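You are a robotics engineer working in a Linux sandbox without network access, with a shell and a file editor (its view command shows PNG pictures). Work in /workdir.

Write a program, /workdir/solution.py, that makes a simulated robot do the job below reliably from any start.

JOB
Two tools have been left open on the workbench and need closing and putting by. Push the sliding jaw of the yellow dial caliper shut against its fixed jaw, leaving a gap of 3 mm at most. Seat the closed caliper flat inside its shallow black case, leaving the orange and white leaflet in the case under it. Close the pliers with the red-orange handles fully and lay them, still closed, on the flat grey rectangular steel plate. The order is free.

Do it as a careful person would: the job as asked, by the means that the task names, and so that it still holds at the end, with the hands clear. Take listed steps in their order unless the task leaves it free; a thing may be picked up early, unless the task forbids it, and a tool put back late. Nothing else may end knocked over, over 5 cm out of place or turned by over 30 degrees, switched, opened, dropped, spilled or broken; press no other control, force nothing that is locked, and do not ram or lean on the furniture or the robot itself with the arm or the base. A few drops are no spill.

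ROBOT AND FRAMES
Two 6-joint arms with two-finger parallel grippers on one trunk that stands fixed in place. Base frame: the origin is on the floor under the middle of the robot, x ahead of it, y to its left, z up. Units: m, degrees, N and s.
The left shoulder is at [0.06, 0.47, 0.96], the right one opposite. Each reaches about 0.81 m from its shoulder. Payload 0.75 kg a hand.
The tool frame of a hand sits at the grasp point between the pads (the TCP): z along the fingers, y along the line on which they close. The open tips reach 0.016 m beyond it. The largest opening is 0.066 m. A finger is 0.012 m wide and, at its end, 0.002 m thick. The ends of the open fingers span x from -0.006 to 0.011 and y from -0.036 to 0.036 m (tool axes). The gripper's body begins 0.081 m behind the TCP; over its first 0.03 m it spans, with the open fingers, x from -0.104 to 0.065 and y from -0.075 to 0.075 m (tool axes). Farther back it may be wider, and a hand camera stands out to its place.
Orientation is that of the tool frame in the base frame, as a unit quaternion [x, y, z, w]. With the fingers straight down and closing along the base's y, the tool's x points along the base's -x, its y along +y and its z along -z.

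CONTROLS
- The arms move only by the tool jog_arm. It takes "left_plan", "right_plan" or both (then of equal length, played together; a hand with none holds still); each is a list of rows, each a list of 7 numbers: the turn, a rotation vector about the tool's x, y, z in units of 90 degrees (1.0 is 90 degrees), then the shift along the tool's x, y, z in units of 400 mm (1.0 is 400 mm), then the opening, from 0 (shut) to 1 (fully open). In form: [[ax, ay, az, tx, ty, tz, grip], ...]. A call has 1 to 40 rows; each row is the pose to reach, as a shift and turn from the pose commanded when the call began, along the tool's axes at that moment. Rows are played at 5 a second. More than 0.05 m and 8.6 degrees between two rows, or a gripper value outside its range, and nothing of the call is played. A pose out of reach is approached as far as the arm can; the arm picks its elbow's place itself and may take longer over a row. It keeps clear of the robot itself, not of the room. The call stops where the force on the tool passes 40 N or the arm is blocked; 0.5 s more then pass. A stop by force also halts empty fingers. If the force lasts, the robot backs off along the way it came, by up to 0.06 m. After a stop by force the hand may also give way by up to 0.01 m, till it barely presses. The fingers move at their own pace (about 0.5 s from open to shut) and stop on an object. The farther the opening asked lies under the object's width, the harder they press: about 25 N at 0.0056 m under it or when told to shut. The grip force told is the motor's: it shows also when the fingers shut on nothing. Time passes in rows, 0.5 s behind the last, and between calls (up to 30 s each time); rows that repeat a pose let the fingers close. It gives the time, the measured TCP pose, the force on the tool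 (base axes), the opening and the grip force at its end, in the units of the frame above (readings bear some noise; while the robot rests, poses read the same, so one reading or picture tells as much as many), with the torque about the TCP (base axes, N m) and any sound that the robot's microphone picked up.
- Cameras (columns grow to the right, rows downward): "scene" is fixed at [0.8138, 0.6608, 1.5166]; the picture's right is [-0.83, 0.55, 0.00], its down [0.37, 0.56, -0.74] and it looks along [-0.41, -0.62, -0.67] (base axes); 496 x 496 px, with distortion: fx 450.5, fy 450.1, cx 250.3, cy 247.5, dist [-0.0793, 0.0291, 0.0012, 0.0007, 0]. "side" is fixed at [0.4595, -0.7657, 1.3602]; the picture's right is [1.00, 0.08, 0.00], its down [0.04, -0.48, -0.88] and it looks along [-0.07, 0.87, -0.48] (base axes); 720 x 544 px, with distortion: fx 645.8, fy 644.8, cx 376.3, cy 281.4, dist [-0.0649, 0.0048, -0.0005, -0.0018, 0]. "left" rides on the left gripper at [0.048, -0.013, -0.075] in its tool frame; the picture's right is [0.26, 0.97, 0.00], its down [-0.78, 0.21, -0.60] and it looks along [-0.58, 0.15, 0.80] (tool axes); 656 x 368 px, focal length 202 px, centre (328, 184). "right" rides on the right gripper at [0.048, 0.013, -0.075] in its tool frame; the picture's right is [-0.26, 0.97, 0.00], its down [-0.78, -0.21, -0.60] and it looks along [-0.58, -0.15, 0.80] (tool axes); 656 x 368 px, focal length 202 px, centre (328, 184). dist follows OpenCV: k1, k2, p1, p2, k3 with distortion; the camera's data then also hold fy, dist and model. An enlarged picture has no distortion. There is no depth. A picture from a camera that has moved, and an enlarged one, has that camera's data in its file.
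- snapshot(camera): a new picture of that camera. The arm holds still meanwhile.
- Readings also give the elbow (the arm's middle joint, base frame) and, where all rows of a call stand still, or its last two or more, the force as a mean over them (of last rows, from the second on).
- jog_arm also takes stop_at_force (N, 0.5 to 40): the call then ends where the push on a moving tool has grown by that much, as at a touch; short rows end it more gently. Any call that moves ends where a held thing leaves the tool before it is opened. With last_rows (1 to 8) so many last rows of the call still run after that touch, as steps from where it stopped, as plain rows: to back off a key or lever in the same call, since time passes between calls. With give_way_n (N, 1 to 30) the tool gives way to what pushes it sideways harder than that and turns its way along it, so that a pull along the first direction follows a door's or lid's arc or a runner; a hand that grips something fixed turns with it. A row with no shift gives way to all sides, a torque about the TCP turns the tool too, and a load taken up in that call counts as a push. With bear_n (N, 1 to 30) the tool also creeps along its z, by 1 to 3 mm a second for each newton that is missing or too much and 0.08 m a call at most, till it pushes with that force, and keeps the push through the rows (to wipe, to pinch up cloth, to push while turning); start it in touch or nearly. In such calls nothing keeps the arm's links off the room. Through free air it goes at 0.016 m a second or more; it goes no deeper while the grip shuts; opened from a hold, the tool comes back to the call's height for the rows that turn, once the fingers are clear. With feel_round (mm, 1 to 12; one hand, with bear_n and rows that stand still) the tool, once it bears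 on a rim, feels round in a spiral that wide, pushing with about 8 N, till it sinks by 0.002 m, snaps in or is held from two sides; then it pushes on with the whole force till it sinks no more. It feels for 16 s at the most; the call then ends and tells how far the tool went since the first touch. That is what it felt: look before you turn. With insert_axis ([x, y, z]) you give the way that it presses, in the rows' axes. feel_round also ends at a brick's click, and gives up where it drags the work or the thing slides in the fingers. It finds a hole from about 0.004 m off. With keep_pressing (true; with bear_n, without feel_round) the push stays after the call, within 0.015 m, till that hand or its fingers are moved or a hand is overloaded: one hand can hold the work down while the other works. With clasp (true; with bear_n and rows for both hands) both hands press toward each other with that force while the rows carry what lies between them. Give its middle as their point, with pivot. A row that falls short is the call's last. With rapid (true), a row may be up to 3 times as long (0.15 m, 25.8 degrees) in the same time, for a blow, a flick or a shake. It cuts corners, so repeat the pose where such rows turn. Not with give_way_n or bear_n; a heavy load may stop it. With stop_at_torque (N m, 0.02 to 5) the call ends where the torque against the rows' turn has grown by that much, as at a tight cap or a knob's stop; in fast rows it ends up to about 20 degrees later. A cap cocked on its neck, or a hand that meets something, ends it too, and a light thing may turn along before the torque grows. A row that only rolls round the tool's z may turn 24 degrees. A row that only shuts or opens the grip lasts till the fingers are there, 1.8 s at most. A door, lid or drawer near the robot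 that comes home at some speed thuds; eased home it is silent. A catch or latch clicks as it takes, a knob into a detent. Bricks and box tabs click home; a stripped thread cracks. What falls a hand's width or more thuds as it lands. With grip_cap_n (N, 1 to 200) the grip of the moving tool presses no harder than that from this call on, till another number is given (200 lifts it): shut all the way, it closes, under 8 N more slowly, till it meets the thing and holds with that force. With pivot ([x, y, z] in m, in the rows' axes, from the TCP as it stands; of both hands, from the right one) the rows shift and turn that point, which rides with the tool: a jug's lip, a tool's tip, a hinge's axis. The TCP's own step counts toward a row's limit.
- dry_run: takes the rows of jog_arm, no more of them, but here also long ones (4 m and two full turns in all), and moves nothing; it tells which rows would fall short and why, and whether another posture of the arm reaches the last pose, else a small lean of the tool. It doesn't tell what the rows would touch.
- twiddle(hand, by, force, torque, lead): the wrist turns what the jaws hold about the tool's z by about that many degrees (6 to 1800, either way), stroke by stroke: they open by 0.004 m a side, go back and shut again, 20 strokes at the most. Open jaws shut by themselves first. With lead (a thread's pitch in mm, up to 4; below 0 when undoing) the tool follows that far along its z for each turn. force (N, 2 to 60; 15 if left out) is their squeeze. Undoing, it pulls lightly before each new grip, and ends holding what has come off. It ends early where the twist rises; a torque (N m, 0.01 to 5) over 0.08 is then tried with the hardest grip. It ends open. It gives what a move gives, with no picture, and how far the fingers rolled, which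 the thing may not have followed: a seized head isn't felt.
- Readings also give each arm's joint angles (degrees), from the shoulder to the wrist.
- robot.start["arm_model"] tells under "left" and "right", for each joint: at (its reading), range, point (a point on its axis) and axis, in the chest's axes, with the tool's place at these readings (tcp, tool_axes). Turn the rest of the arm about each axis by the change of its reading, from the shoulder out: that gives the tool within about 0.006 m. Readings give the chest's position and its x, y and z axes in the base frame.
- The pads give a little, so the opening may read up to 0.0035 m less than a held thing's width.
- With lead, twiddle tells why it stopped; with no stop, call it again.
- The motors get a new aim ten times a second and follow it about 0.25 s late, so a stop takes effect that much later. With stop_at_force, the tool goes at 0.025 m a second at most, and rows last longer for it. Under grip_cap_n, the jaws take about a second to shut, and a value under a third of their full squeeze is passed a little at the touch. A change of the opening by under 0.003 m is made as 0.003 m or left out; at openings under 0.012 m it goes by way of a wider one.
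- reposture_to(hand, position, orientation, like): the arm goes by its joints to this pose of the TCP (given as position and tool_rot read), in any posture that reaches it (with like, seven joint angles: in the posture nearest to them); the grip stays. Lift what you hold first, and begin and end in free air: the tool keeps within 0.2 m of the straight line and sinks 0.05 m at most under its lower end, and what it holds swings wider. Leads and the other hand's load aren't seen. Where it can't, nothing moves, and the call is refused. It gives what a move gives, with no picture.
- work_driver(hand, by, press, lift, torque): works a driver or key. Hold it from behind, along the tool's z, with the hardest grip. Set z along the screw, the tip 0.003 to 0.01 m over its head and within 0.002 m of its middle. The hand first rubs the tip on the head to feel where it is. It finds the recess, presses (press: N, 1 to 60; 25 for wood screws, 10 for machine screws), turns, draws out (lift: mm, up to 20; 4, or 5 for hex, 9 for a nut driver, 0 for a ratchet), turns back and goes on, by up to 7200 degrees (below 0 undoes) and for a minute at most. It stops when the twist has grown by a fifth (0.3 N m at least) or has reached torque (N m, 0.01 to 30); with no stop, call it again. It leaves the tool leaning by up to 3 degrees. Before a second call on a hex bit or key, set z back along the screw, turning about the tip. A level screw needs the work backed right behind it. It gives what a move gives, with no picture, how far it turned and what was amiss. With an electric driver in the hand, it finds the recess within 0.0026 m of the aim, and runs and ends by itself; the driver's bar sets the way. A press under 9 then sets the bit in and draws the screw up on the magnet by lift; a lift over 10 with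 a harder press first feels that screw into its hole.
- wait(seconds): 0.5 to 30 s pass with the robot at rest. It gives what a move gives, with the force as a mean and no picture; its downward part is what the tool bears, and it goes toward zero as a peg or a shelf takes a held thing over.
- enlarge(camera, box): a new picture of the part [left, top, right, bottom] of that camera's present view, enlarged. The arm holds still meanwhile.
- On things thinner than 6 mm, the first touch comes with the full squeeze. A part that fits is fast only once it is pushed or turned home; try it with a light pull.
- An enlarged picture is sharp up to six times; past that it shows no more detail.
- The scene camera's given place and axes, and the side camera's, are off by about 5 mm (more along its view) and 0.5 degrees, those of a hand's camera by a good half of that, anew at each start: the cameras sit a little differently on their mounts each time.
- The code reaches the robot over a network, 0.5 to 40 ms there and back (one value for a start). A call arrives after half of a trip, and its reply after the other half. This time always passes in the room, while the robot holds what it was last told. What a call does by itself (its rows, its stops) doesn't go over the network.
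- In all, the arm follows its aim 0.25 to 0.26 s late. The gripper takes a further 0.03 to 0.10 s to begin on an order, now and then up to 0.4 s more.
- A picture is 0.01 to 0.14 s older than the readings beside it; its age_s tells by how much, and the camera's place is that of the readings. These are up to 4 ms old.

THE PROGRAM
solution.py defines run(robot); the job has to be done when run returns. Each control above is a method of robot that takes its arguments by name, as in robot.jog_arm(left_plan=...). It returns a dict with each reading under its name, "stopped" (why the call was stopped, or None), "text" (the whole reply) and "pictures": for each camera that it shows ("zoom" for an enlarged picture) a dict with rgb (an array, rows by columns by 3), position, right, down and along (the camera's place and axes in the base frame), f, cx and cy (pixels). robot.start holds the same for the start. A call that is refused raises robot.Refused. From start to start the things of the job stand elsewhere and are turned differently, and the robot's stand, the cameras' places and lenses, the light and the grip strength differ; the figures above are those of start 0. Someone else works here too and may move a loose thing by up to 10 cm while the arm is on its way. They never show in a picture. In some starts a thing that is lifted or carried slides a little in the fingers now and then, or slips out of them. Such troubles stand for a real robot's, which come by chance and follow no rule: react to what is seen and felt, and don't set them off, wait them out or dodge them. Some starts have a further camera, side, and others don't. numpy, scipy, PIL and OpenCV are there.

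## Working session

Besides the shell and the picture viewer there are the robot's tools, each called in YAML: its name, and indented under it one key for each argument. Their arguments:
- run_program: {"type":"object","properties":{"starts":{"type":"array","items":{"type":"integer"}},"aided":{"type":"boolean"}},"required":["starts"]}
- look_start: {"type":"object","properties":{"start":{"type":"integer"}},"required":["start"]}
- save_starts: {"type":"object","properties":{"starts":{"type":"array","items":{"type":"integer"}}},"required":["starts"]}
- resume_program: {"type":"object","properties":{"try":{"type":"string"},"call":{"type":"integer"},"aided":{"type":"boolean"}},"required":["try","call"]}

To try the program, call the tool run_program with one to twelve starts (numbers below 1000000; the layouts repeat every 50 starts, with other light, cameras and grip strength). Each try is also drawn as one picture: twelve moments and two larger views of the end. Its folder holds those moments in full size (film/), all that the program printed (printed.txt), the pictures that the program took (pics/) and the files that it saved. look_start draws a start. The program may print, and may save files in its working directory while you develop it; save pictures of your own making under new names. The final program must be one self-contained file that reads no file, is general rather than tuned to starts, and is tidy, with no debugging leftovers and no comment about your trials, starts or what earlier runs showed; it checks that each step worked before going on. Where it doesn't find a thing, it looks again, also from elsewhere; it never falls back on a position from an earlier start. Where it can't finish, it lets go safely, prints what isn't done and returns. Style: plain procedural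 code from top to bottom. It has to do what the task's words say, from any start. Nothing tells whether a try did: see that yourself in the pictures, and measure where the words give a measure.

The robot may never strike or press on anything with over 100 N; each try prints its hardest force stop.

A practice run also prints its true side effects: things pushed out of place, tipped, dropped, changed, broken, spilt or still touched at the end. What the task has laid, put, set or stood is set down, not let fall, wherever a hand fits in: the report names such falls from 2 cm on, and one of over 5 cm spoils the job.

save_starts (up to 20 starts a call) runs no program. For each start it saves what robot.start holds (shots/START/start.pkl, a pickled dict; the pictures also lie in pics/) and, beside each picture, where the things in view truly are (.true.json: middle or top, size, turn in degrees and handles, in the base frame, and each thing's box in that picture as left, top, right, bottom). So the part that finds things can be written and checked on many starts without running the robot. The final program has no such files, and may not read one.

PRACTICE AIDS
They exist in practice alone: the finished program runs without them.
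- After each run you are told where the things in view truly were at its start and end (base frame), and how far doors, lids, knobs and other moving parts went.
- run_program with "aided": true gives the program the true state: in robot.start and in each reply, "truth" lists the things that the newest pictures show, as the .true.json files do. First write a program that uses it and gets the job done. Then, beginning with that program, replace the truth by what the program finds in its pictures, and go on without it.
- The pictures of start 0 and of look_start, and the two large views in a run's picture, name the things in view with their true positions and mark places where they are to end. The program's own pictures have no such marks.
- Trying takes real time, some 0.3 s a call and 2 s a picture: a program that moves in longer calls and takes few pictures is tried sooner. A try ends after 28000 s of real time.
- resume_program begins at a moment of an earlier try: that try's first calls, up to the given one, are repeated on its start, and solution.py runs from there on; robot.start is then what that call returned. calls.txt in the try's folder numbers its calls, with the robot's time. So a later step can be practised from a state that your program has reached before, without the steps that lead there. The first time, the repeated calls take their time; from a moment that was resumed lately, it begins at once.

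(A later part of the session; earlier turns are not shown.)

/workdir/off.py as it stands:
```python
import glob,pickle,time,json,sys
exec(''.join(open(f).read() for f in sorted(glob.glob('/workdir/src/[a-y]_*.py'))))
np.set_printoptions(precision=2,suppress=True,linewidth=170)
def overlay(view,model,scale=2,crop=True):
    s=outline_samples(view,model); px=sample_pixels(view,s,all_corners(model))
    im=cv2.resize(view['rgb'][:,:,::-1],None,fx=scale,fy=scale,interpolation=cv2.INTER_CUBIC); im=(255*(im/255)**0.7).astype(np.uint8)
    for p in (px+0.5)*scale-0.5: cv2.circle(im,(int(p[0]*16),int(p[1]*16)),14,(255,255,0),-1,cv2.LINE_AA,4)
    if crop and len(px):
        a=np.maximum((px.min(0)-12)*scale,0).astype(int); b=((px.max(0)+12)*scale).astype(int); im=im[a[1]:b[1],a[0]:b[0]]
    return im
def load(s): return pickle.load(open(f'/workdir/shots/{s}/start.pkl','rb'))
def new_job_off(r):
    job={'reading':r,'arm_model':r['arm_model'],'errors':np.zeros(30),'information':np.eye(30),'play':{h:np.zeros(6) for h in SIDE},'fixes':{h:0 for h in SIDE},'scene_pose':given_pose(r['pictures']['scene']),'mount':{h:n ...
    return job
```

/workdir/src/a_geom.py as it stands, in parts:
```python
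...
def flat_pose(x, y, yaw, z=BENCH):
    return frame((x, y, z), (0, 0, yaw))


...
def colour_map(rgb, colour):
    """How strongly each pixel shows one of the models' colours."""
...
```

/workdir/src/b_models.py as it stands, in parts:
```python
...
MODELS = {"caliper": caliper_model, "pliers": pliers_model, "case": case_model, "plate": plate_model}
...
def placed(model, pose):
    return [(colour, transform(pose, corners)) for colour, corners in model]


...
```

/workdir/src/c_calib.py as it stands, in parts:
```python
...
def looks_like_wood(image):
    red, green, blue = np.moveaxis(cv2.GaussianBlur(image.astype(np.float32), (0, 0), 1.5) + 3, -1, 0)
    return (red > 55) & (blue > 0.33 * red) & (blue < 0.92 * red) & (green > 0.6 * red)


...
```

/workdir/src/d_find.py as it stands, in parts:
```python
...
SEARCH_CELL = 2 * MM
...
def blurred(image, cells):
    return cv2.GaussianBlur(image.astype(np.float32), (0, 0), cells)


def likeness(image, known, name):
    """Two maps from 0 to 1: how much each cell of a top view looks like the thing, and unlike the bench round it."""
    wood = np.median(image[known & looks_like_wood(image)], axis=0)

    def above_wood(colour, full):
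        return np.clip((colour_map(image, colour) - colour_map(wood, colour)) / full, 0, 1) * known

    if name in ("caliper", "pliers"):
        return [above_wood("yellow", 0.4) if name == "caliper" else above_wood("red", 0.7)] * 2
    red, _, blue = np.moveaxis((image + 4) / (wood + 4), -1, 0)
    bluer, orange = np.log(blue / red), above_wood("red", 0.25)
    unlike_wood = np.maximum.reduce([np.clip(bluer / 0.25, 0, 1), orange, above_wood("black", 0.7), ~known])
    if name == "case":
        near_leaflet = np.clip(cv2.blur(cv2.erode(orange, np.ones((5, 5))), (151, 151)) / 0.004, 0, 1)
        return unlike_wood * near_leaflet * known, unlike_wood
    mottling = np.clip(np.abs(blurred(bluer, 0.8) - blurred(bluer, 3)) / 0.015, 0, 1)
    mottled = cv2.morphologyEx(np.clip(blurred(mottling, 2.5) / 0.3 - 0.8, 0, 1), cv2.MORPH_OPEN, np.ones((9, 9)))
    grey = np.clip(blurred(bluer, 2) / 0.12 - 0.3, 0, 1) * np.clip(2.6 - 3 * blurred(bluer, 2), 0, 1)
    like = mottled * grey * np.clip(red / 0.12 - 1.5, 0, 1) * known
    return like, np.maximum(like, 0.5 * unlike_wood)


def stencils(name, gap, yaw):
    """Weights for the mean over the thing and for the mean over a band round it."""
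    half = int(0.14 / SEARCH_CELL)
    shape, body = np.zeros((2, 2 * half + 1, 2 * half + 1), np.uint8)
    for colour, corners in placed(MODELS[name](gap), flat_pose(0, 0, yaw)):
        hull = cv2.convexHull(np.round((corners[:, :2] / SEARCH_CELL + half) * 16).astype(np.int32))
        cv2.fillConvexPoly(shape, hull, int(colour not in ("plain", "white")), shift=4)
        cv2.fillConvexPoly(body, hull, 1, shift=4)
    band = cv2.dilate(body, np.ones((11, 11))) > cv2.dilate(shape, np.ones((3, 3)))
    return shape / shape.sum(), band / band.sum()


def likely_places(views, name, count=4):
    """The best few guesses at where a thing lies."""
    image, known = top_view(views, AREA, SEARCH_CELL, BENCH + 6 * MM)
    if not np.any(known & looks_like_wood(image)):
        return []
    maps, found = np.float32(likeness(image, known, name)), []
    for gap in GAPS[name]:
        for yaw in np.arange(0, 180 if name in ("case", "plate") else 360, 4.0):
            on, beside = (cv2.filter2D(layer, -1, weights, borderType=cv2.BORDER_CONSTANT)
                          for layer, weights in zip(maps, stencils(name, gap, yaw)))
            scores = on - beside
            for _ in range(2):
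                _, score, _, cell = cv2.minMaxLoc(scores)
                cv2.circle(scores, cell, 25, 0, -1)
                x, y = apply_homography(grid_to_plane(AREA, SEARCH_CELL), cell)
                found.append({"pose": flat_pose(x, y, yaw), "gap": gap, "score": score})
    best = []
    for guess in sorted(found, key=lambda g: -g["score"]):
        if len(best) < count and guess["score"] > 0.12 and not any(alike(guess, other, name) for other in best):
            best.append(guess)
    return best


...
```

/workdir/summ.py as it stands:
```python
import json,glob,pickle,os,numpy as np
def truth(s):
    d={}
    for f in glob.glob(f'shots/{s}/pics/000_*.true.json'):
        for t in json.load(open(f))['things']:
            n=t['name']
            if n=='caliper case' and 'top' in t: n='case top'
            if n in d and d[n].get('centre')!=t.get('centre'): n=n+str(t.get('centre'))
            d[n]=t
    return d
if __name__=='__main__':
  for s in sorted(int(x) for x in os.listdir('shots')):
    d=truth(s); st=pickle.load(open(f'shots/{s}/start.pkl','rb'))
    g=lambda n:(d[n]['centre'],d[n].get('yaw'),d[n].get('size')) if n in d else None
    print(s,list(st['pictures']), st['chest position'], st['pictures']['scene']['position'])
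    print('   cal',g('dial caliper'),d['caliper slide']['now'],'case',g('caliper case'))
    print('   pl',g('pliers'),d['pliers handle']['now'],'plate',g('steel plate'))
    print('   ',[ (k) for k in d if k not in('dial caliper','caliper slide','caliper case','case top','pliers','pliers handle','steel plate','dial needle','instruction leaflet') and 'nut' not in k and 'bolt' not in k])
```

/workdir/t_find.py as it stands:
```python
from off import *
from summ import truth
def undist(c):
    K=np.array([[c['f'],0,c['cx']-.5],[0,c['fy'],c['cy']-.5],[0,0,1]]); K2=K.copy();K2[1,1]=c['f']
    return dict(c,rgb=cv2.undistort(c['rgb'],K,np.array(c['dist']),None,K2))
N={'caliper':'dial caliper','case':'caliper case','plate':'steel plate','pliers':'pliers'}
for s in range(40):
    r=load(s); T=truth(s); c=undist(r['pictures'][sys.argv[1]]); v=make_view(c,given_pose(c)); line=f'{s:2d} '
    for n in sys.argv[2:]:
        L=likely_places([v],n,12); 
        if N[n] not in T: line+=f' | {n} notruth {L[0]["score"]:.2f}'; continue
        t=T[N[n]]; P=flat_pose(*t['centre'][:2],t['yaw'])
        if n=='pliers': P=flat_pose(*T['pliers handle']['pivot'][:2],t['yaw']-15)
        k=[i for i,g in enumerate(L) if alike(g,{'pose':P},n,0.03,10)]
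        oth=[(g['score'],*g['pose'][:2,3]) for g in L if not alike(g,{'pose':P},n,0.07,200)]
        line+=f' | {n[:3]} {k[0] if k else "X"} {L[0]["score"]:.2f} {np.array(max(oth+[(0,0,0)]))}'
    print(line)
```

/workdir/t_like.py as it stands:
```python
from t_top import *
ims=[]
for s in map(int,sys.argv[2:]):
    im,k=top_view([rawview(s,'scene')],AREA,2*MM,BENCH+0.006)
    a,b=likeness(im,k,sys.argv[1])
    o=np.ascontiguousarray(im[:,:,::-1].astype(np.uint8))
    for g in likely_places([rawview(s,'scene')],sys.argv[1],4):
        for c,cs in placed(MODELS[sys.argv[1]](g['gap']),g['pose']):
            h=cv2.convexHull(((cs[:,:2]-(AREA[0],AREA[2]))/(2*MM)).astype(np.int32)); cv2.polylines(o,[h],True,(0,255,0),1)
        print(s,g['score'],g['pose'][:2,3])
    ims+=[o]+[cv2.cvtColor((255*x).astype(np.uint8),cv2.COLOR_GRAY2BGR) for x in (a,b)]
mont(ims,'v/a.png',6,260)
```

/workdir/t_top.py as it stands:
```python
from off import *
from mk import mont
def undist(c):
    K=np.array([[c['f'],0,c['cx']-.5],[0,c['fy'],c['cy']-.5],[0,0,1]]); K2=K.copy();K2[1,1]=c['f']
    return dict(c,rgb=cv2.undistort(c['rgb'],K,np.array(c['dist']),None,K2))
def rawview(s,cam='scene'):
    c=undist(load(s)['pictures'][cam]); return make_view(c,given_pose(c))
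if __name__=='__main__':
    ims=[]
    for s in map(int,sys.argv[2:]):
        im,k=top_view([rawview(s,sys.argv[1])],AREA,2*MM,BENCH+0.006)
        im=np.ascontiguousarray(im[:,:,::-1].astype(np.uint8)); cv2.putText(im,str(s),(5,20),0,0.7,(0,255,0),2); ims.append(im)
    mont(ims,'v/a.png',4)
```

View /workdir/v/a.png

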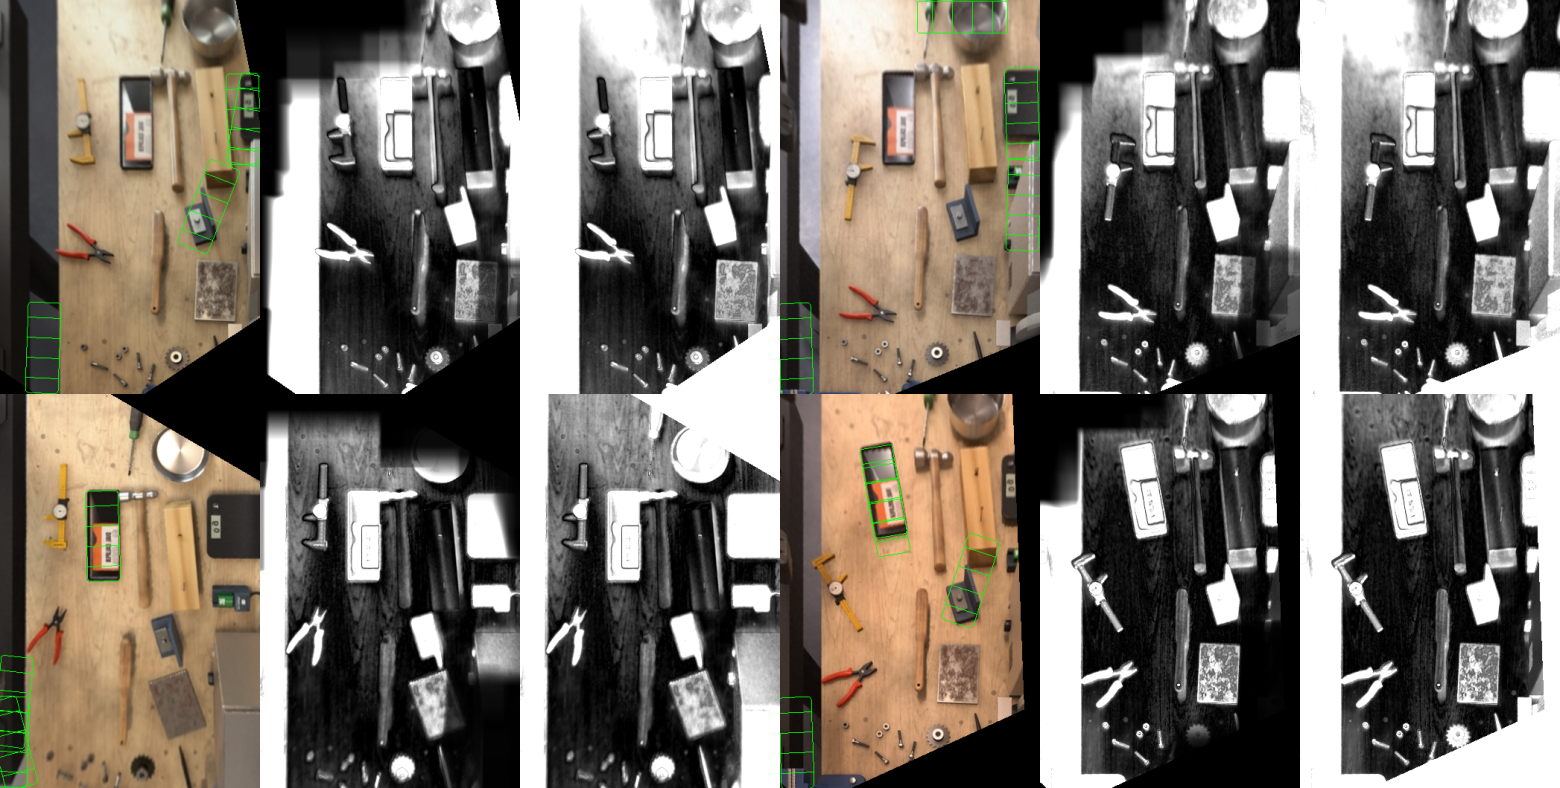

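```bash
cd /workdir && python - <<'EOF'
p='src/d_find.py'
s=open(p).read()
a=s.index('def likeness'); b=s.index('def likely_places')
s=s[:a]+'''def likeness(image, known, name):
    """Two maps from 0 to 1: how much each cell of a top view looks like the thing, and like what may lie round it."""
    wood = np.median(image[known & looks_like_wood(image)], axis=0)

    def above_wood(colour, full):
        return np.clip((colour_map(image, colour) - colour_map(wood, colour)) / full, 0, 1) * known

    if name in ("caliper", "pliers"):
        like = above_wood("yellow", 0.4) if name == "caliper" else above_wood("red", 0.7)
        return like, 1 - like
    orange, dark = above_wood("red", 0.25), above_wood("black", 0.5)
    if name == "case":
        near_leaflet = np.clip(cv2.blur(cv2.erode(orange, np.ones((5, 5))), (131, 131)) / 0.004, 0, 1)
        return dark * near_leaflet, (1 - dark) * known
    red, _, blue = np.moveaxis((image + 4) / (wood + 4), -1, 0)
    bluer = np.log(blue / red)
    mottling = np.clip(np.abs(blurred(bluer, 0.8) - blurred(bluer, 3)) / 0.015, 0, 1)
    mottled = cv2.morphologyEx(np.clip(blurred(mottling, 2.5) / 0.3 - 0.8, 0, 1), cv2.MORPH_OPEN, np.ones((9, 9)))
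    grey = np.clip(blurred(bluer, 2) / 0.12 - 0.3, 0, 1) * np.clip(2.6 - 3 * blurred(bluer, 2), 0, 1)
    like = mottled * grey * np.clip(red / 0.12 - 1.5, 0, 1) * known
    unlike_wood = np.maximum.reduce([np.clip(bluer / 0.25, 0, 1), orange, above_wood("black", 0.7), ~known])
    return like, 1 - np.maximum(like, 0.5 * unlike_wood)


def stencils(name, gap, yaw):
    """Weights for the mean over the thing (of the case: its rim) and for the mean over a band round it."""
    half = int(0.14 / SEARCH_CELL)
    shape, body = np.zeros((2, 2 * half + 1, 2 * half + 1), np.uint8)
    for colour, corners in placed(MODELS[name](gap), flat_pose(0, 0, yaw)):
        hull = cv2.convexHull(np.round((corners[:, :2] / SEARCH_CELL + half) * 16).astype(np.int32))
        cv2.fillConvexPoly(shape, hull, int(colour not in ("plain", "white")), shift=4)
        cv2.fillConvexPoly(body, hull, 1, shift=4)
    band = cv2.dilate(body, np.ones((11, 11))) > cv2.dilate(shape, np.ones((3, 3)))
    if name == "case":
        shape = shape > cv2.erode(shape, np.ones((7, 7)))
    return shape / shape.sum(), band / band.sum()


'''+s[b:]
s=s.replace("scores = on - beside\n","scores = on + beside - 1\n")
open(p,'w').write(s)
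EOF
python t_find.py scene case plate; python t_like.py case 0 22 38 34 >/dev/null
```

```text
 0  | cas 0 0.51 [ 0.33  0.62 -0.25] | pla 0 0.68 [0.34 0.72 0.09]
 1  | cas 0 0.76 [ 0.35  0.62 -0.24] | pla 0 0.78 [0.42 0.73 0.1 ]
 2  | cas 0 0.72 [ 0.35  0.59 -0.29] | pla 0 0.71 [0.39 0.68 0.05]
 3  | cas 0 0.74 [ 0.36  0.57 -0.25] | pla 0 0.74 [0.39 0.67 0.09]
 4  | cas 0 0.78 [ 0.42  0.58 -0.25] | pla 0 0.71 [0.36 0.67 0.12]
 5  | cas 0 0.74 [ 0.4   0.58 -0.2 ] | pla 0 0.66 [0.48 0.68 0.17]
 6  | cas 0 0.72 [ 0.35  0.57 -0.2 ] | pla 0 0.79 [ 0.46  0.81 -0.15]
 7  | case notruth 0.75 | pla 0 0.68 [ 0.47  0.77 -0.38]
 8  | cas 0 0.68 [ 0.3   0.52 -0.25] | pla 0 0.71 [ 0.42  0.77 -0.21]
 9  | cas 0 0.81 [ 0.31  0.42 -0.26] | pla 0 0.80 [0.42 0.68 0.09]
10  | cas 0 0.75 [ 0.37  0.76 -0.15] | pla 0 0.74 [0.38 0.73 0.09]
11  | cas 0 0.72 [ 0.35  0.58 -0.24] | pla 0 0.70 [0.45 0.68 0.13]
12  | cas 0 0.73 [ 0.36  0.53 -0.25] | pla 0 0.79 [0.37 0.63 0.1 ]
13  | cas 0 0.81 [0.4  0.37 0.21] | pla 0 0.66 [0.34 0.68 0.13]
14  | cas 0 0.79 [ 0.38  0.52 -0.18] | pla 0 0.57 [0.36 0.6  0.14]
15  | cas 0 0.70 [ 0.34  0.64 -0.2 ] | pla 0 0.73 [0.42 0.72 0.15]
16  | cas 0 0.78 [ 0.37  0.52 -0.24] | pla 0 0.75 [0.53 0.41 0.42]
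17  | cas 0 0.78 [ 0.43  0.61 -0.21] | pla 0 0.59 [0.31 0.73 0.22]
18  | cas 0 0.76 [0.33 0.36 0.21] | pla 0 0.64 [0.37 0.67 0.09]
19  | cas 0 0.70 [ 0.37  0.62 -0.22] | pla 0 0.71 [0.42 0.71 0.12]
20  | cas 0 0.79 [ 0.35  0.52 -0.2 ] | pla 0 0.66 [0.34 0.61 0.17]
21  | cas 0 0.67 [ 0.36  0.79 -0.18] | pla 0 0.81 [0 0 0]
22  | cas 0 0.55 [ 0.3   0.58 -0.26] | pla 0 0.73 [0.4  0.66 0.08]
23  | cas 0 0.82 [ 0.41  0.62 -0.26] | pla 0 0.71 [0.39 0.72 0.2 ]
24  | cas 0 0.75 [ 0.35  0.57 -0.24] | pla 0 0.53 [0.41 0.65 0.11]
25  | cas 0 0.71 [ 0.36  0.57 -0.18] | pla 0 0.72 [ 0.46  0.71 -0.4 ]
26  | cas 0 0.72 [ 0.32  0.79 -0.21] | pla 0 0.69 [0.38 0.68 0.04]
27  | cas 0 0.68 [ 0.34  0.56 -0.3 ] | pla 0 0.64 [0.42 0.66 0.06]
28  | cas 0 0.60 [ 0.35  0.63 -0.21] | pla 0 0.76 [0.39 0.73 0.14]
29  | cas 0 0.76 [ 0.34  0.57 -0.24] | pla 0 0.81 [0 0 0]
30  | cas 0 0.67 [ 0.33  0.79 -0.08] | pla 0 0.77 [0.41 0.67 0.14]
31  | cas 0 0.81 [ 0.38  0.65 -0.12] | pla 0 0.52 [0.43 0.47 0.01]
32  | cas 0 0.72 [ 0.34  0.57 -0.2 ] | pla 0 0.60 [0.39 0.67 0.13]
33  | cas 0 0.70 [ 0.37  0.58 -0.3 ] | pla 0 0.76 [0.41 0.67 0.04]
34  | case notruth 0.74 | pla 0 0.72 [0.42 0.68 0.06]
35  | cas 0 0.80 [ 0.38  0.63 -0.1 ] | pla 0 0.76 [0.33 0.71 0.18]
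36  | cas 0 0.75 [ 0.33  0.57 -0.19] | pla 0 0.72 [0.38 0.67 0.16]
37  | case notruth 0.72 | pla 0 0.88 [0.41 0.68 0.16]
38  | cas 0 0.74 [ 0.35  0.75 -0.07] | pla 0 0.74 [ 0.43  0.65 -0.33]
39  | cas 0 0.68 [ 0.4   0.66 -0.14] | pla 0 0.77 [0.41 0.63 0.12]
```

```bash
cd /workdir && cat runs/010_start2/notes.txt | cut -c1-190 | grep -v "  sink" | head -90; python - <<'EOF'
from summ import *
for s in (0,9):
    for k,t in truth(s).items():
        if 'nut' not in k and 'bolt' not in k: print(s,k,{a:b for a,b in t.items() if a not in('name','box')})
EOF
```

```text
find caliper 0.894 [363.5 -193.6 -0.0][-81.7 0.0 0.0] gap 60.0 share 1.00 len 0.69
find case 0.772 [494.3 -216.9 -0.0][90.7 -0.0 -0.0] gap 0.0 share 0.73 len 0.72
state caliper 135 0.06
plan 0.00444 right (180, 10) [497.3 -216.9 4.5][90.7 -0.0 -0.0] gap 0.0 share 0.00 len 0.00
 45 hover    [375.7 -181.4 83.3]  lag [4.6 2.4 -2.1] F [-12  -9  -2] open 54.0 q [ 96   7  67 -59] 
close caliper [364.0 -194.9 -0.0][-81.5 -0.0 0.0] gap 59.5 share 0.93 len 0.49
        truth [0.364, -0.197, 0.863] -82 0 0.06
 48 hover    [379.2 -178.5 36.4]  lag [-1.9 -2.5 -7.6] F [2 1 6] open 54.0 q [ 99   8  59 -61] 
close caliper [363.7 -194.6 -0.0][-84.8 -0.0 0.0] gap 58.5 share 0.10 len 0.43
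        truth [0.388, -0.264, 0.863] -84 0 0.06
 51 opened   [378.4 -179.4 33.6]  lag [-1.3 -1.9 -4.4] F [3 2 5] open 47.0 q [100   8  59 -61] 
 52 risen    [373.7 -182.6 56.7]  lag [2.5 1.2 13.9] F [ 0  0 -9] open 47.0 q [ 96   7  66 -61] 
close caliper [363.1 -193.5 -0.0][-83.9 0.0 0.0] gap 59.6 share 0.09 len 0.48
        truth [0.388, -0.264, 0.863] -84 0 0.06
refind caliper [359.7 -193.7 -0.0][-83.9 0.0 0.0] gap 59.3 share 0.08 len 0.69
find caliper 0.943 [387.7 -261.7 -0.0][-84.3 -0.0 0.0] gap 60.0 share 0.98 len 0.70
refind case [494.8 -217.7 -0.0][90.7 -0.0 -0.0] gap 0.0 share 0.72 len 0.71
state caliper 107 0.06
plan 0.00444 right (0, 10) [497.8 -217.7 4.5][90.7 -0.0 -0.0] gap 0.0 share 0.00 len 0.00
 62 hover    [400.3 -247.9 83.2]  lag [3.2 -1.7 -3.5] F [-13  -9  -4] open 54.0 q [ 92 -10  78 126] 
close caliper [387.9 -261.5 -0.0][-83.8 -0.0 0.0] gap 60.6 share 1.00 len 0.49
        truth [0.388, -0.264, 0.863] -84 0 0.06
 65 hover    [401.4 -248.4 36.8]  lag [0.3 -2.7 -8.0] F [2 2 6] open 54.0 q [ 96 -11  71 127] 
close caliper [387.7 -261.7 -0.0][-83.9 -0.0 0.0] gap 60.4 share 0.97 len 0.45
        truth [0.388, -0.264, 0.863] -84 0 0.06
 77 touched  [402.8 -251.3 1.9] err [1.6 -0.2 1.0][0.0 -0.6 0.2] lag [-4.9 -0.8 -12.7] F [ 8  5 19] open 54.0 q [ 99 -12  66 128] 
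 78   up     [402.5 -251.3 1.9] err [1.2 -0.2 1.0][0.1 -0.5 0.2] lag [-5.3 -0.7 -7.7] F [4 1 8] open 53.8 q [ 99 -12  66 128] 
 79   up     [397.7 -252.0 2.1] err [-3.5 -0.9 1.3][-0.1 0.7 -0.3] lag [-1.4 0.3 -2.9] F [-6 -6  0] open 54.2 q [ 99 -11  67 128] 
 80   up     [396.3 -252.8 3.2] err [-5.0 -1.7 2.4][-0.4 1.2 0.0] lag [1.5 1.4 0.7] F [-9 -7 -2] open 54.0 q [ 99 -11  68 127] 
 81   up     [398.3 -252.4 4.6] err [-3.0 -1.2 3.8][-0.5 0.8 -0.0] lag [1.9 1.7 2.9] F [-2 -2 -2] open 54.0 q [ 98 -11  68 127] 
 82   up     [399.6 -251.5 6.0] err [-1.6 -0.4 5.2][-0.4 0.6 -0.1] lag [2.0 1.5 3.8] F [-4 -2 -4] open 54.0 q [ 98 -11  68 127] 
 83 gripped  [400.2 -251.2 6.5] err [-1.1 -0.1 5.7][-0.3 0.5 0.0] lag [1.5 1.2 3.3] F [-5 -2  0] open 36.5 q [ 98 -11  68 127] 
 84 pressed  [402.2 -249.3 5.4] err [1.0 1.9 4.6][0.7 -0.9 0.0] lag [-4.2 -2.7 -16.2] F [ 4  6 24] open 36.5 q [ 99 -11  66 128] 
 85 slid     [396.7 -189.7 5.6]  lag [-5.7 2.5 -16.4] F [-11 -15  14] open 36.5 q [ 90 -11  70 134] 
close caliper [390.0 -261.2 -0.0][-84.1 0.0 0.0] gap -0.4 share 0.94 len 0.44
        truth [0.389, -0.262, 0.864] -85 0 -0
 88 lifted   [389.9 -190.2 58.1]  lag [0.6 2.7 15.9] F [  0   0 -10] open 36.5 q [ 82 -10  83 131] 
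 89 carry    [408.9 -206.0 62.4] err [0.1 3.8 3.6][2.2 -0.1 -0.1] lag [0.6 -1.3 12.1] F [14 15 -2] open 36.5 q [ 89 -12  73  96] 
 90 carry    [428.1 -230.5 61.9] err [0.5 -1.1 2.2][1.5 0.1 0.2] lag [0.3 -0.4 10.0] F [13 12 -1] open 36.5 q [ 95 -11  64  56] 
 91 carry    [447.1 -248.6 61.3] err [0.6 0.4 0.9][1.8 0.0 0.1] lag [0.3 -0.8 9.9] F [14  9 -2] open 36.5 q [97 -3 58 12] 
 92 carry    [464.0 -269.6 74.7] err [-1.4 -1.0 13.5][2.7 -1.6 0.3] lag [2.8 0.9 -2.7] F [-13  -5  -2] open 36.5 q [ 95   6  61 -33] 
 93 carry    [485.8 -287.1 62.7] err [1.6 1.1 0.7][1.0 -1.3 -0.1] lag [1.7 0.1 -3.0] F [-17  -4  -4] open 36.5 q [ 86   8  69 -72] 
held caliper [499.8 -219.4 59.7][90.1 0.6 -0.6] gap -0.1 share 0.90 len 0.64
        truth [0.501, -0.22, 0.922] 90 2 0
target [493.6 -218.2 -0.0][90.7 0.0 0.0] gap 0.0 share 0.67 len 0.70
        truth [0.494, -0.219, 0.865] -90 0 
 99 above    [483.3 -285.9 29.2] err [0.1 0.2 0.4][0.2 0.1 0.0] lag [-1.7 -1.2 -7.5] F [3 2 5] open 36.5 q [ 90  10  65 -74] 
held caliper [496.2 -218.1 25.1][90.7 0.3 0.8] gap 0.0 share 0.87 len 0.63
        truth [0.498, -0.218, 0.889] 91 2 0
target [492.9 -218.0 -0.0][89.9 0.0 0.0] gap 0.0 share 0.67 len 0.80
        truth [0.494, -0.219, 0.865] -90 0 
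110 touched  [481.7 -285.5 9.8] err [0.0 0.5 2.0][0.0 -0.2 -0.2] lag [-2.4 -0.6 -14.1] F [-5 -2 14] open 36.5 q [ 93  10  60 -74] 
held caliper [494.5 -216.6 2.4][90.1 1.1 -1.1] gap 1.0 share 0.86 len 0.62
        truth [0.498, -0.218, 0.869] 90 2 0.0005
target [492.6 -216.9 -0.0][89.9 0.0 -0.0] gap 0.0 share 0.51 len 0.78
        truth [0.494, -0.219, 0.865] -90 0 
114 opened   [480.3 -284.0 6.5]  lag [-2.6 -0.9 -14.4] F [-7 -2  0] open 47.5 q [ 93  10  60 -74] 
116 risen    [473.7 -285.6 31.0]  lag [3.0 0.9 16.7] F [  0   0 -10] open 47.5 q [ 89  10  68 -73] 
close caliper [493.0 -217.5 4.5][89.8 0.0 0.0] gap 0.5 share 0.86 len 0.52
        truth [0.496, -0.218, 0.867] 89 0 0.0005
find pliers 0.92 [451.2 123.3 0.0][43.4 0.0 0.0] gap 29.8 share 0.90 len 0.53
find plate 0.689 [696.6 229.4 -0.0][71.4 0.0 -0.0] gap 0.0 share 0.95 len 0.53
state pliers 232 29.8
plan 3.67 left (0, 42) [717.4 195.3 6.0][-58.6 -0.0 -0.0] gap 0.0 share 0.00 len 0.00
127 hover    [426.7 100.6 90.6]  lag [2.5 0.2 -4.1] F [-10  18  -3] open 66.0 q [ 63 -40  88 103] 
close pliers [451.0 123.4 0.0][43.8 0.0 0.0] gap 30.0 share 0.91 len 0.17
        truth [0.452, 0.122, 0.866] 58 0 30
130 hover    [431.3 101.7 41.8]  lag [-0.1 1.8 -10.6] F [-1  0  5] open 66.0 q [ 63 -40  87 106] 
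close pliers [449.5 122.7 0.0][43.7 0.0 0.0] gap 30.9 share 0.98 len 0.34
        truth [0.452, 0.122, 0.866] 58 0 30
142 touched  [430.2 104.2 4.2] err [1.0 0.9 1.0][0.1 -0.3 0.2] lag [-1.8 0.2 -14.4] F [-8  8 10] open 65.0 q [ 65 -40  84 109] 
143 gripped  [431.0 102.3 4.1] err [1.8 -1.0 0.9][0.3 -0.7 -0.6] lag [-2.5 2.0 -14.2] F [-3  3 10] open 35.3 q [ 65 -40  84 109] 
close pliers [461.9 131.8 0.0][43.4 0.0 -0.0] gap -98.3 share 0.96 len 0.30
        truth [0.464, 0.131, 0.866] 43 0 -0
147 lifted   [426.2 105.9 62.3]  lag [1.8 -0.3 20.3] F [  0  -1 -10] open 35.0 q [ 58 -39  93 101] 
148 carry    [478.7 128.0 65.8] err [-1.4 -2.9 3.6][-0.6 1.3 0.5] lag [2.6 1.9 16.4] F [ 12 -19  -4] open 35.3 q [ 74 -42  71  86] 
149 carry    [534.0 156.9 60.2] err [0.3 0.8 -2.0][0.0 0.8 -0.2] lag [1.6 0.4 17.4] F [ 14 -14  -5] open 35.3 q [ 86 -44  46  67] 
150 carry    [583.9 183.2 60.3] err [-3.6 2.0 -1.9][-0.0 1.8 -0.3] lag [4.0 -1.7 17.6] F [-3  2 -8] open 35.3 q [ 87 -20  28  24] 
151 carry    [642.1 204.4 78.5] err [0.8 -1.9 16.4][-1.2 -1.0 -0.2] lag [3.0 0.0 -0.2] F [-20   6  -3] open 35.3 q [ 75  25  32 -38] 
152 carry    [696.7 231.6 59.8] err [1.6 0.2 -2.2][-0.1 1.0 0.7] lag [1.9 0.2 0.7] F [-28   5  -5] open 35.0 q [ 39  36  61 -61] 
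held pliers [719.6 195.8 53.5][-58.2 1.7 -2.5] gap -0.3 share 0.93 len 0.62
        truth [0.72, 0.195, 0.92] -58 1 -0
target [697.9 229.7 -0.0][71.3 -0.0 -0.0] gap 0.0 share 0.75 len 0.70
        truth [0.698, 0.23, 0.863] -109 0 
156 above    [695.6 232.0 19.8] err [-1.1 -0.1 -11.8][0.2 1.4 -0.6] lag [1.8 0.4 19.2] F [27 -4 -3] open 35.0 q [ 46  39  55 -68] 
held pliers [716.6 194.7 17.5][-59.8 0.4 -1.0] gap -0.4 share 0.89 len 0.61
        truth [0.718, 0.195, 0.882] -60 0 -0
target [697.9 229.6 -0.0][71.3 -0.0 0.0] gap 0.0 share 0.83 len 0.66
        truth [0.698, 0.23, 0.863] -109 0 
178 touched  [698.8 231.8 11.4] err [1.7 -0.6 2.4][-0.3 -0.9 -0.0] lag [-2.6 -0.5 -14.7] F [-8  4  8] open 35.0 q [ 49  41  50 -71] 
0 caliper slide {'centre': [0.403, -0.165, 0.866], 'handles': [[0.405, -0.183, 0.868]], 'moves': 'slides', 'axis': [-0.09, -1.0, 0.0], 'now': 0.06, 'shut_open': [0.0, 0.135]}
0 dial caliper {'centre': [0.388, -0.175, 0.863], 'size': [0.225, 0.065, 0.007], 'yaw': -95.0, 'tilt': 0, 'foot_top_z': [0.86, 0.867]}
0 case top {'top': [0.544, -0.169, 0.864], 'size': [0.237, 0.082], 'yaw': -90.0}
0 pliers handle {'centre': [0.395, 0.182, 0.866], 'handles': [[0.371, 0.183, 0.866]], 'moves': 'turns', 'axis': [0.0, 0.0, -1.0], 'pivot': [0.444, 0.18, 0.866], 'now': 30.0, 'shut_open': [0.0, 32.0]}
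0 pliers {'centre': [0.416, 0.151, 0.866], 'size': [0.155, 0.034, 0.013], 'yaw': 38.0, 'tilt': 0, 'foot_top_z': [0.86, 0.873]}
0 steel plate {'centre': [0.756, 0.279, 0.863], 'size': [0.16, 0.11, 0.006], 'yaw': 93.0, 'tilt': 0, 'foot_top_z': [0.86, 0.866]}
0 dial needle {'centre': [0.408, -0.167, 0.873], 'moves': 'turns', 'axis': [0.0, 0.0, -1.0], 'pivot': [0.404, -0.166, 0.872], 'now': 2160.0, 'shut_open': [0.0, 360.0]}
0 instruction leaflet {'centre': [0.552, -0.136, 0.864], 'corners': [[0.59, -0.2, 0.864], [0.59, -0.073, 0.864], [0.514, -0.073, 0.864], [0.514, -0.2, 0.865]], 'top_z': 0.865, 'own_corners': [[0.59, -0.2, 0.864], [0.59, -0.073, 0.864], [0.514, -0.073, 0.864], [0.514, -0.2, 0.865]], 'lies_open': 1.0}
0 caliper case {'centre': [0.544, -0.169, 0.865], 'size': [0.243, 0.088, 0.011], 'yaw': -90.0, 'tilt': 0, 'foot_top_z': [0.86, 0.871]}
0 wire brush {'centre': [0.606, 0.22, 0.88], 'size': [0.266, 0.03, 0.04], 'yaw': -88.0, 'tilt': 0, 'foot_top_z': [0.86, 0.9], 'handles': [[0.603, 0.296, 0.893]]}
0 hammer {'centre': [0.648, -0.14, 0.876], 'size': [0.31, 0.106, 0.031], 'yaw': -93.0, 'tilt': 0, 'foot_top_z': [0.86, 0.891], 'handles': [[0.652, -0.07, 0.873]]}
9 caliper slide {'centre': [0.403, -0.141, 0.866], 'handles': [[0.409, -0.158, 0.868]], 'moves': 'slides', 'axis': [0.07, -1.0, 0.0], 'now': 0.06, 'shut_open': [0.0, 0.135]}
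9 dial caliper {'centre': [0.391, -0.153, 0.863], 'size': [0.225, 0.065, 0.007], 'yaw': -86.0, 'tilt': 0, 'foot_top_z': [0.86, 0.867]}
9 case top {'top': [0.494, -0.169, 0.864], 'size': [0.237, 0.082], 'yaw': -90.0}
9 pliers handle {'centre': [0.411, 0.065, 0.866], 'handles': [[0.407, 0.088, 0.866]], 'moves': 'turns', 'axis': [0.0, 0.0, -1.0], 'pivot': [0.42, 0.016, 0.866], 'now': 30.0, 'shut_open': [0.0, 32.0]}
9 pliers {'centre': [0.386, 0.037, 0.866], 'size': [0.155, 0.034, 0.013], 'yaw': -40.0, 'tilt': 0, 'foot_top_z': [0.86, 0.873]}
9 steel plate {'centre': [0.663, 0.291, 0.863], 'size': [0.16, 0.11, 0.006], 'yaw': 85.0, 'tilt': 0, 'foot_top_z': [0.86, 0.866]}
9 caliper case {'centre': [0.494, -0.169, 0.865], 'size': [0.243, 0.088, 0.011], 'yaw': -90.0, 'tilt': 0, 'foot_top_z': [0.86, 0.871]}
9 instruction leaflet {'centre': [0.502, -0.136, 0.864], 'corners': [[0.54, -0.199, 0.864], [0.54, -0.073, 0.864], [0.464, -0.073, 0.864], [0.464, -0.199, 0.865]], 'top_z': 0.865, 'own_corners': [[0.54, -0.199, 0.864], [0.54, -0.073, 0.864], [0.464, -0.073, 0.864], [0.464, -0.199, 0.865]], 'lies_open': 1.0}
9 wire brush {'centre': [0.556, 0.22, 0.88], 'size': [0.266, 0.03, 0.04], 'yaw': -88.0, 'tilt': 0, 'foot_top_z': [0.86, 0.9], 'handles': [[0.553, 0.296, 0.893]]}
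9 hammer {'centre': [0.598, -0.14, 0.876], 'size': [0.31, 0.106, 0.031], 'yaw': -93.0, 'tilt': 0, 'foot_top_z': [0.86, 0.891], 'handles': [[0.602, -0.07, 0.873]]}
9 clamp bracket {'centre': [0.665, 0.1, 0.885], 'size': [0.1, 0.06, 0.05], 'yaw': -107.0, 'tilt': 0, 'foot_top_z': [0.86, 0.91]}
```

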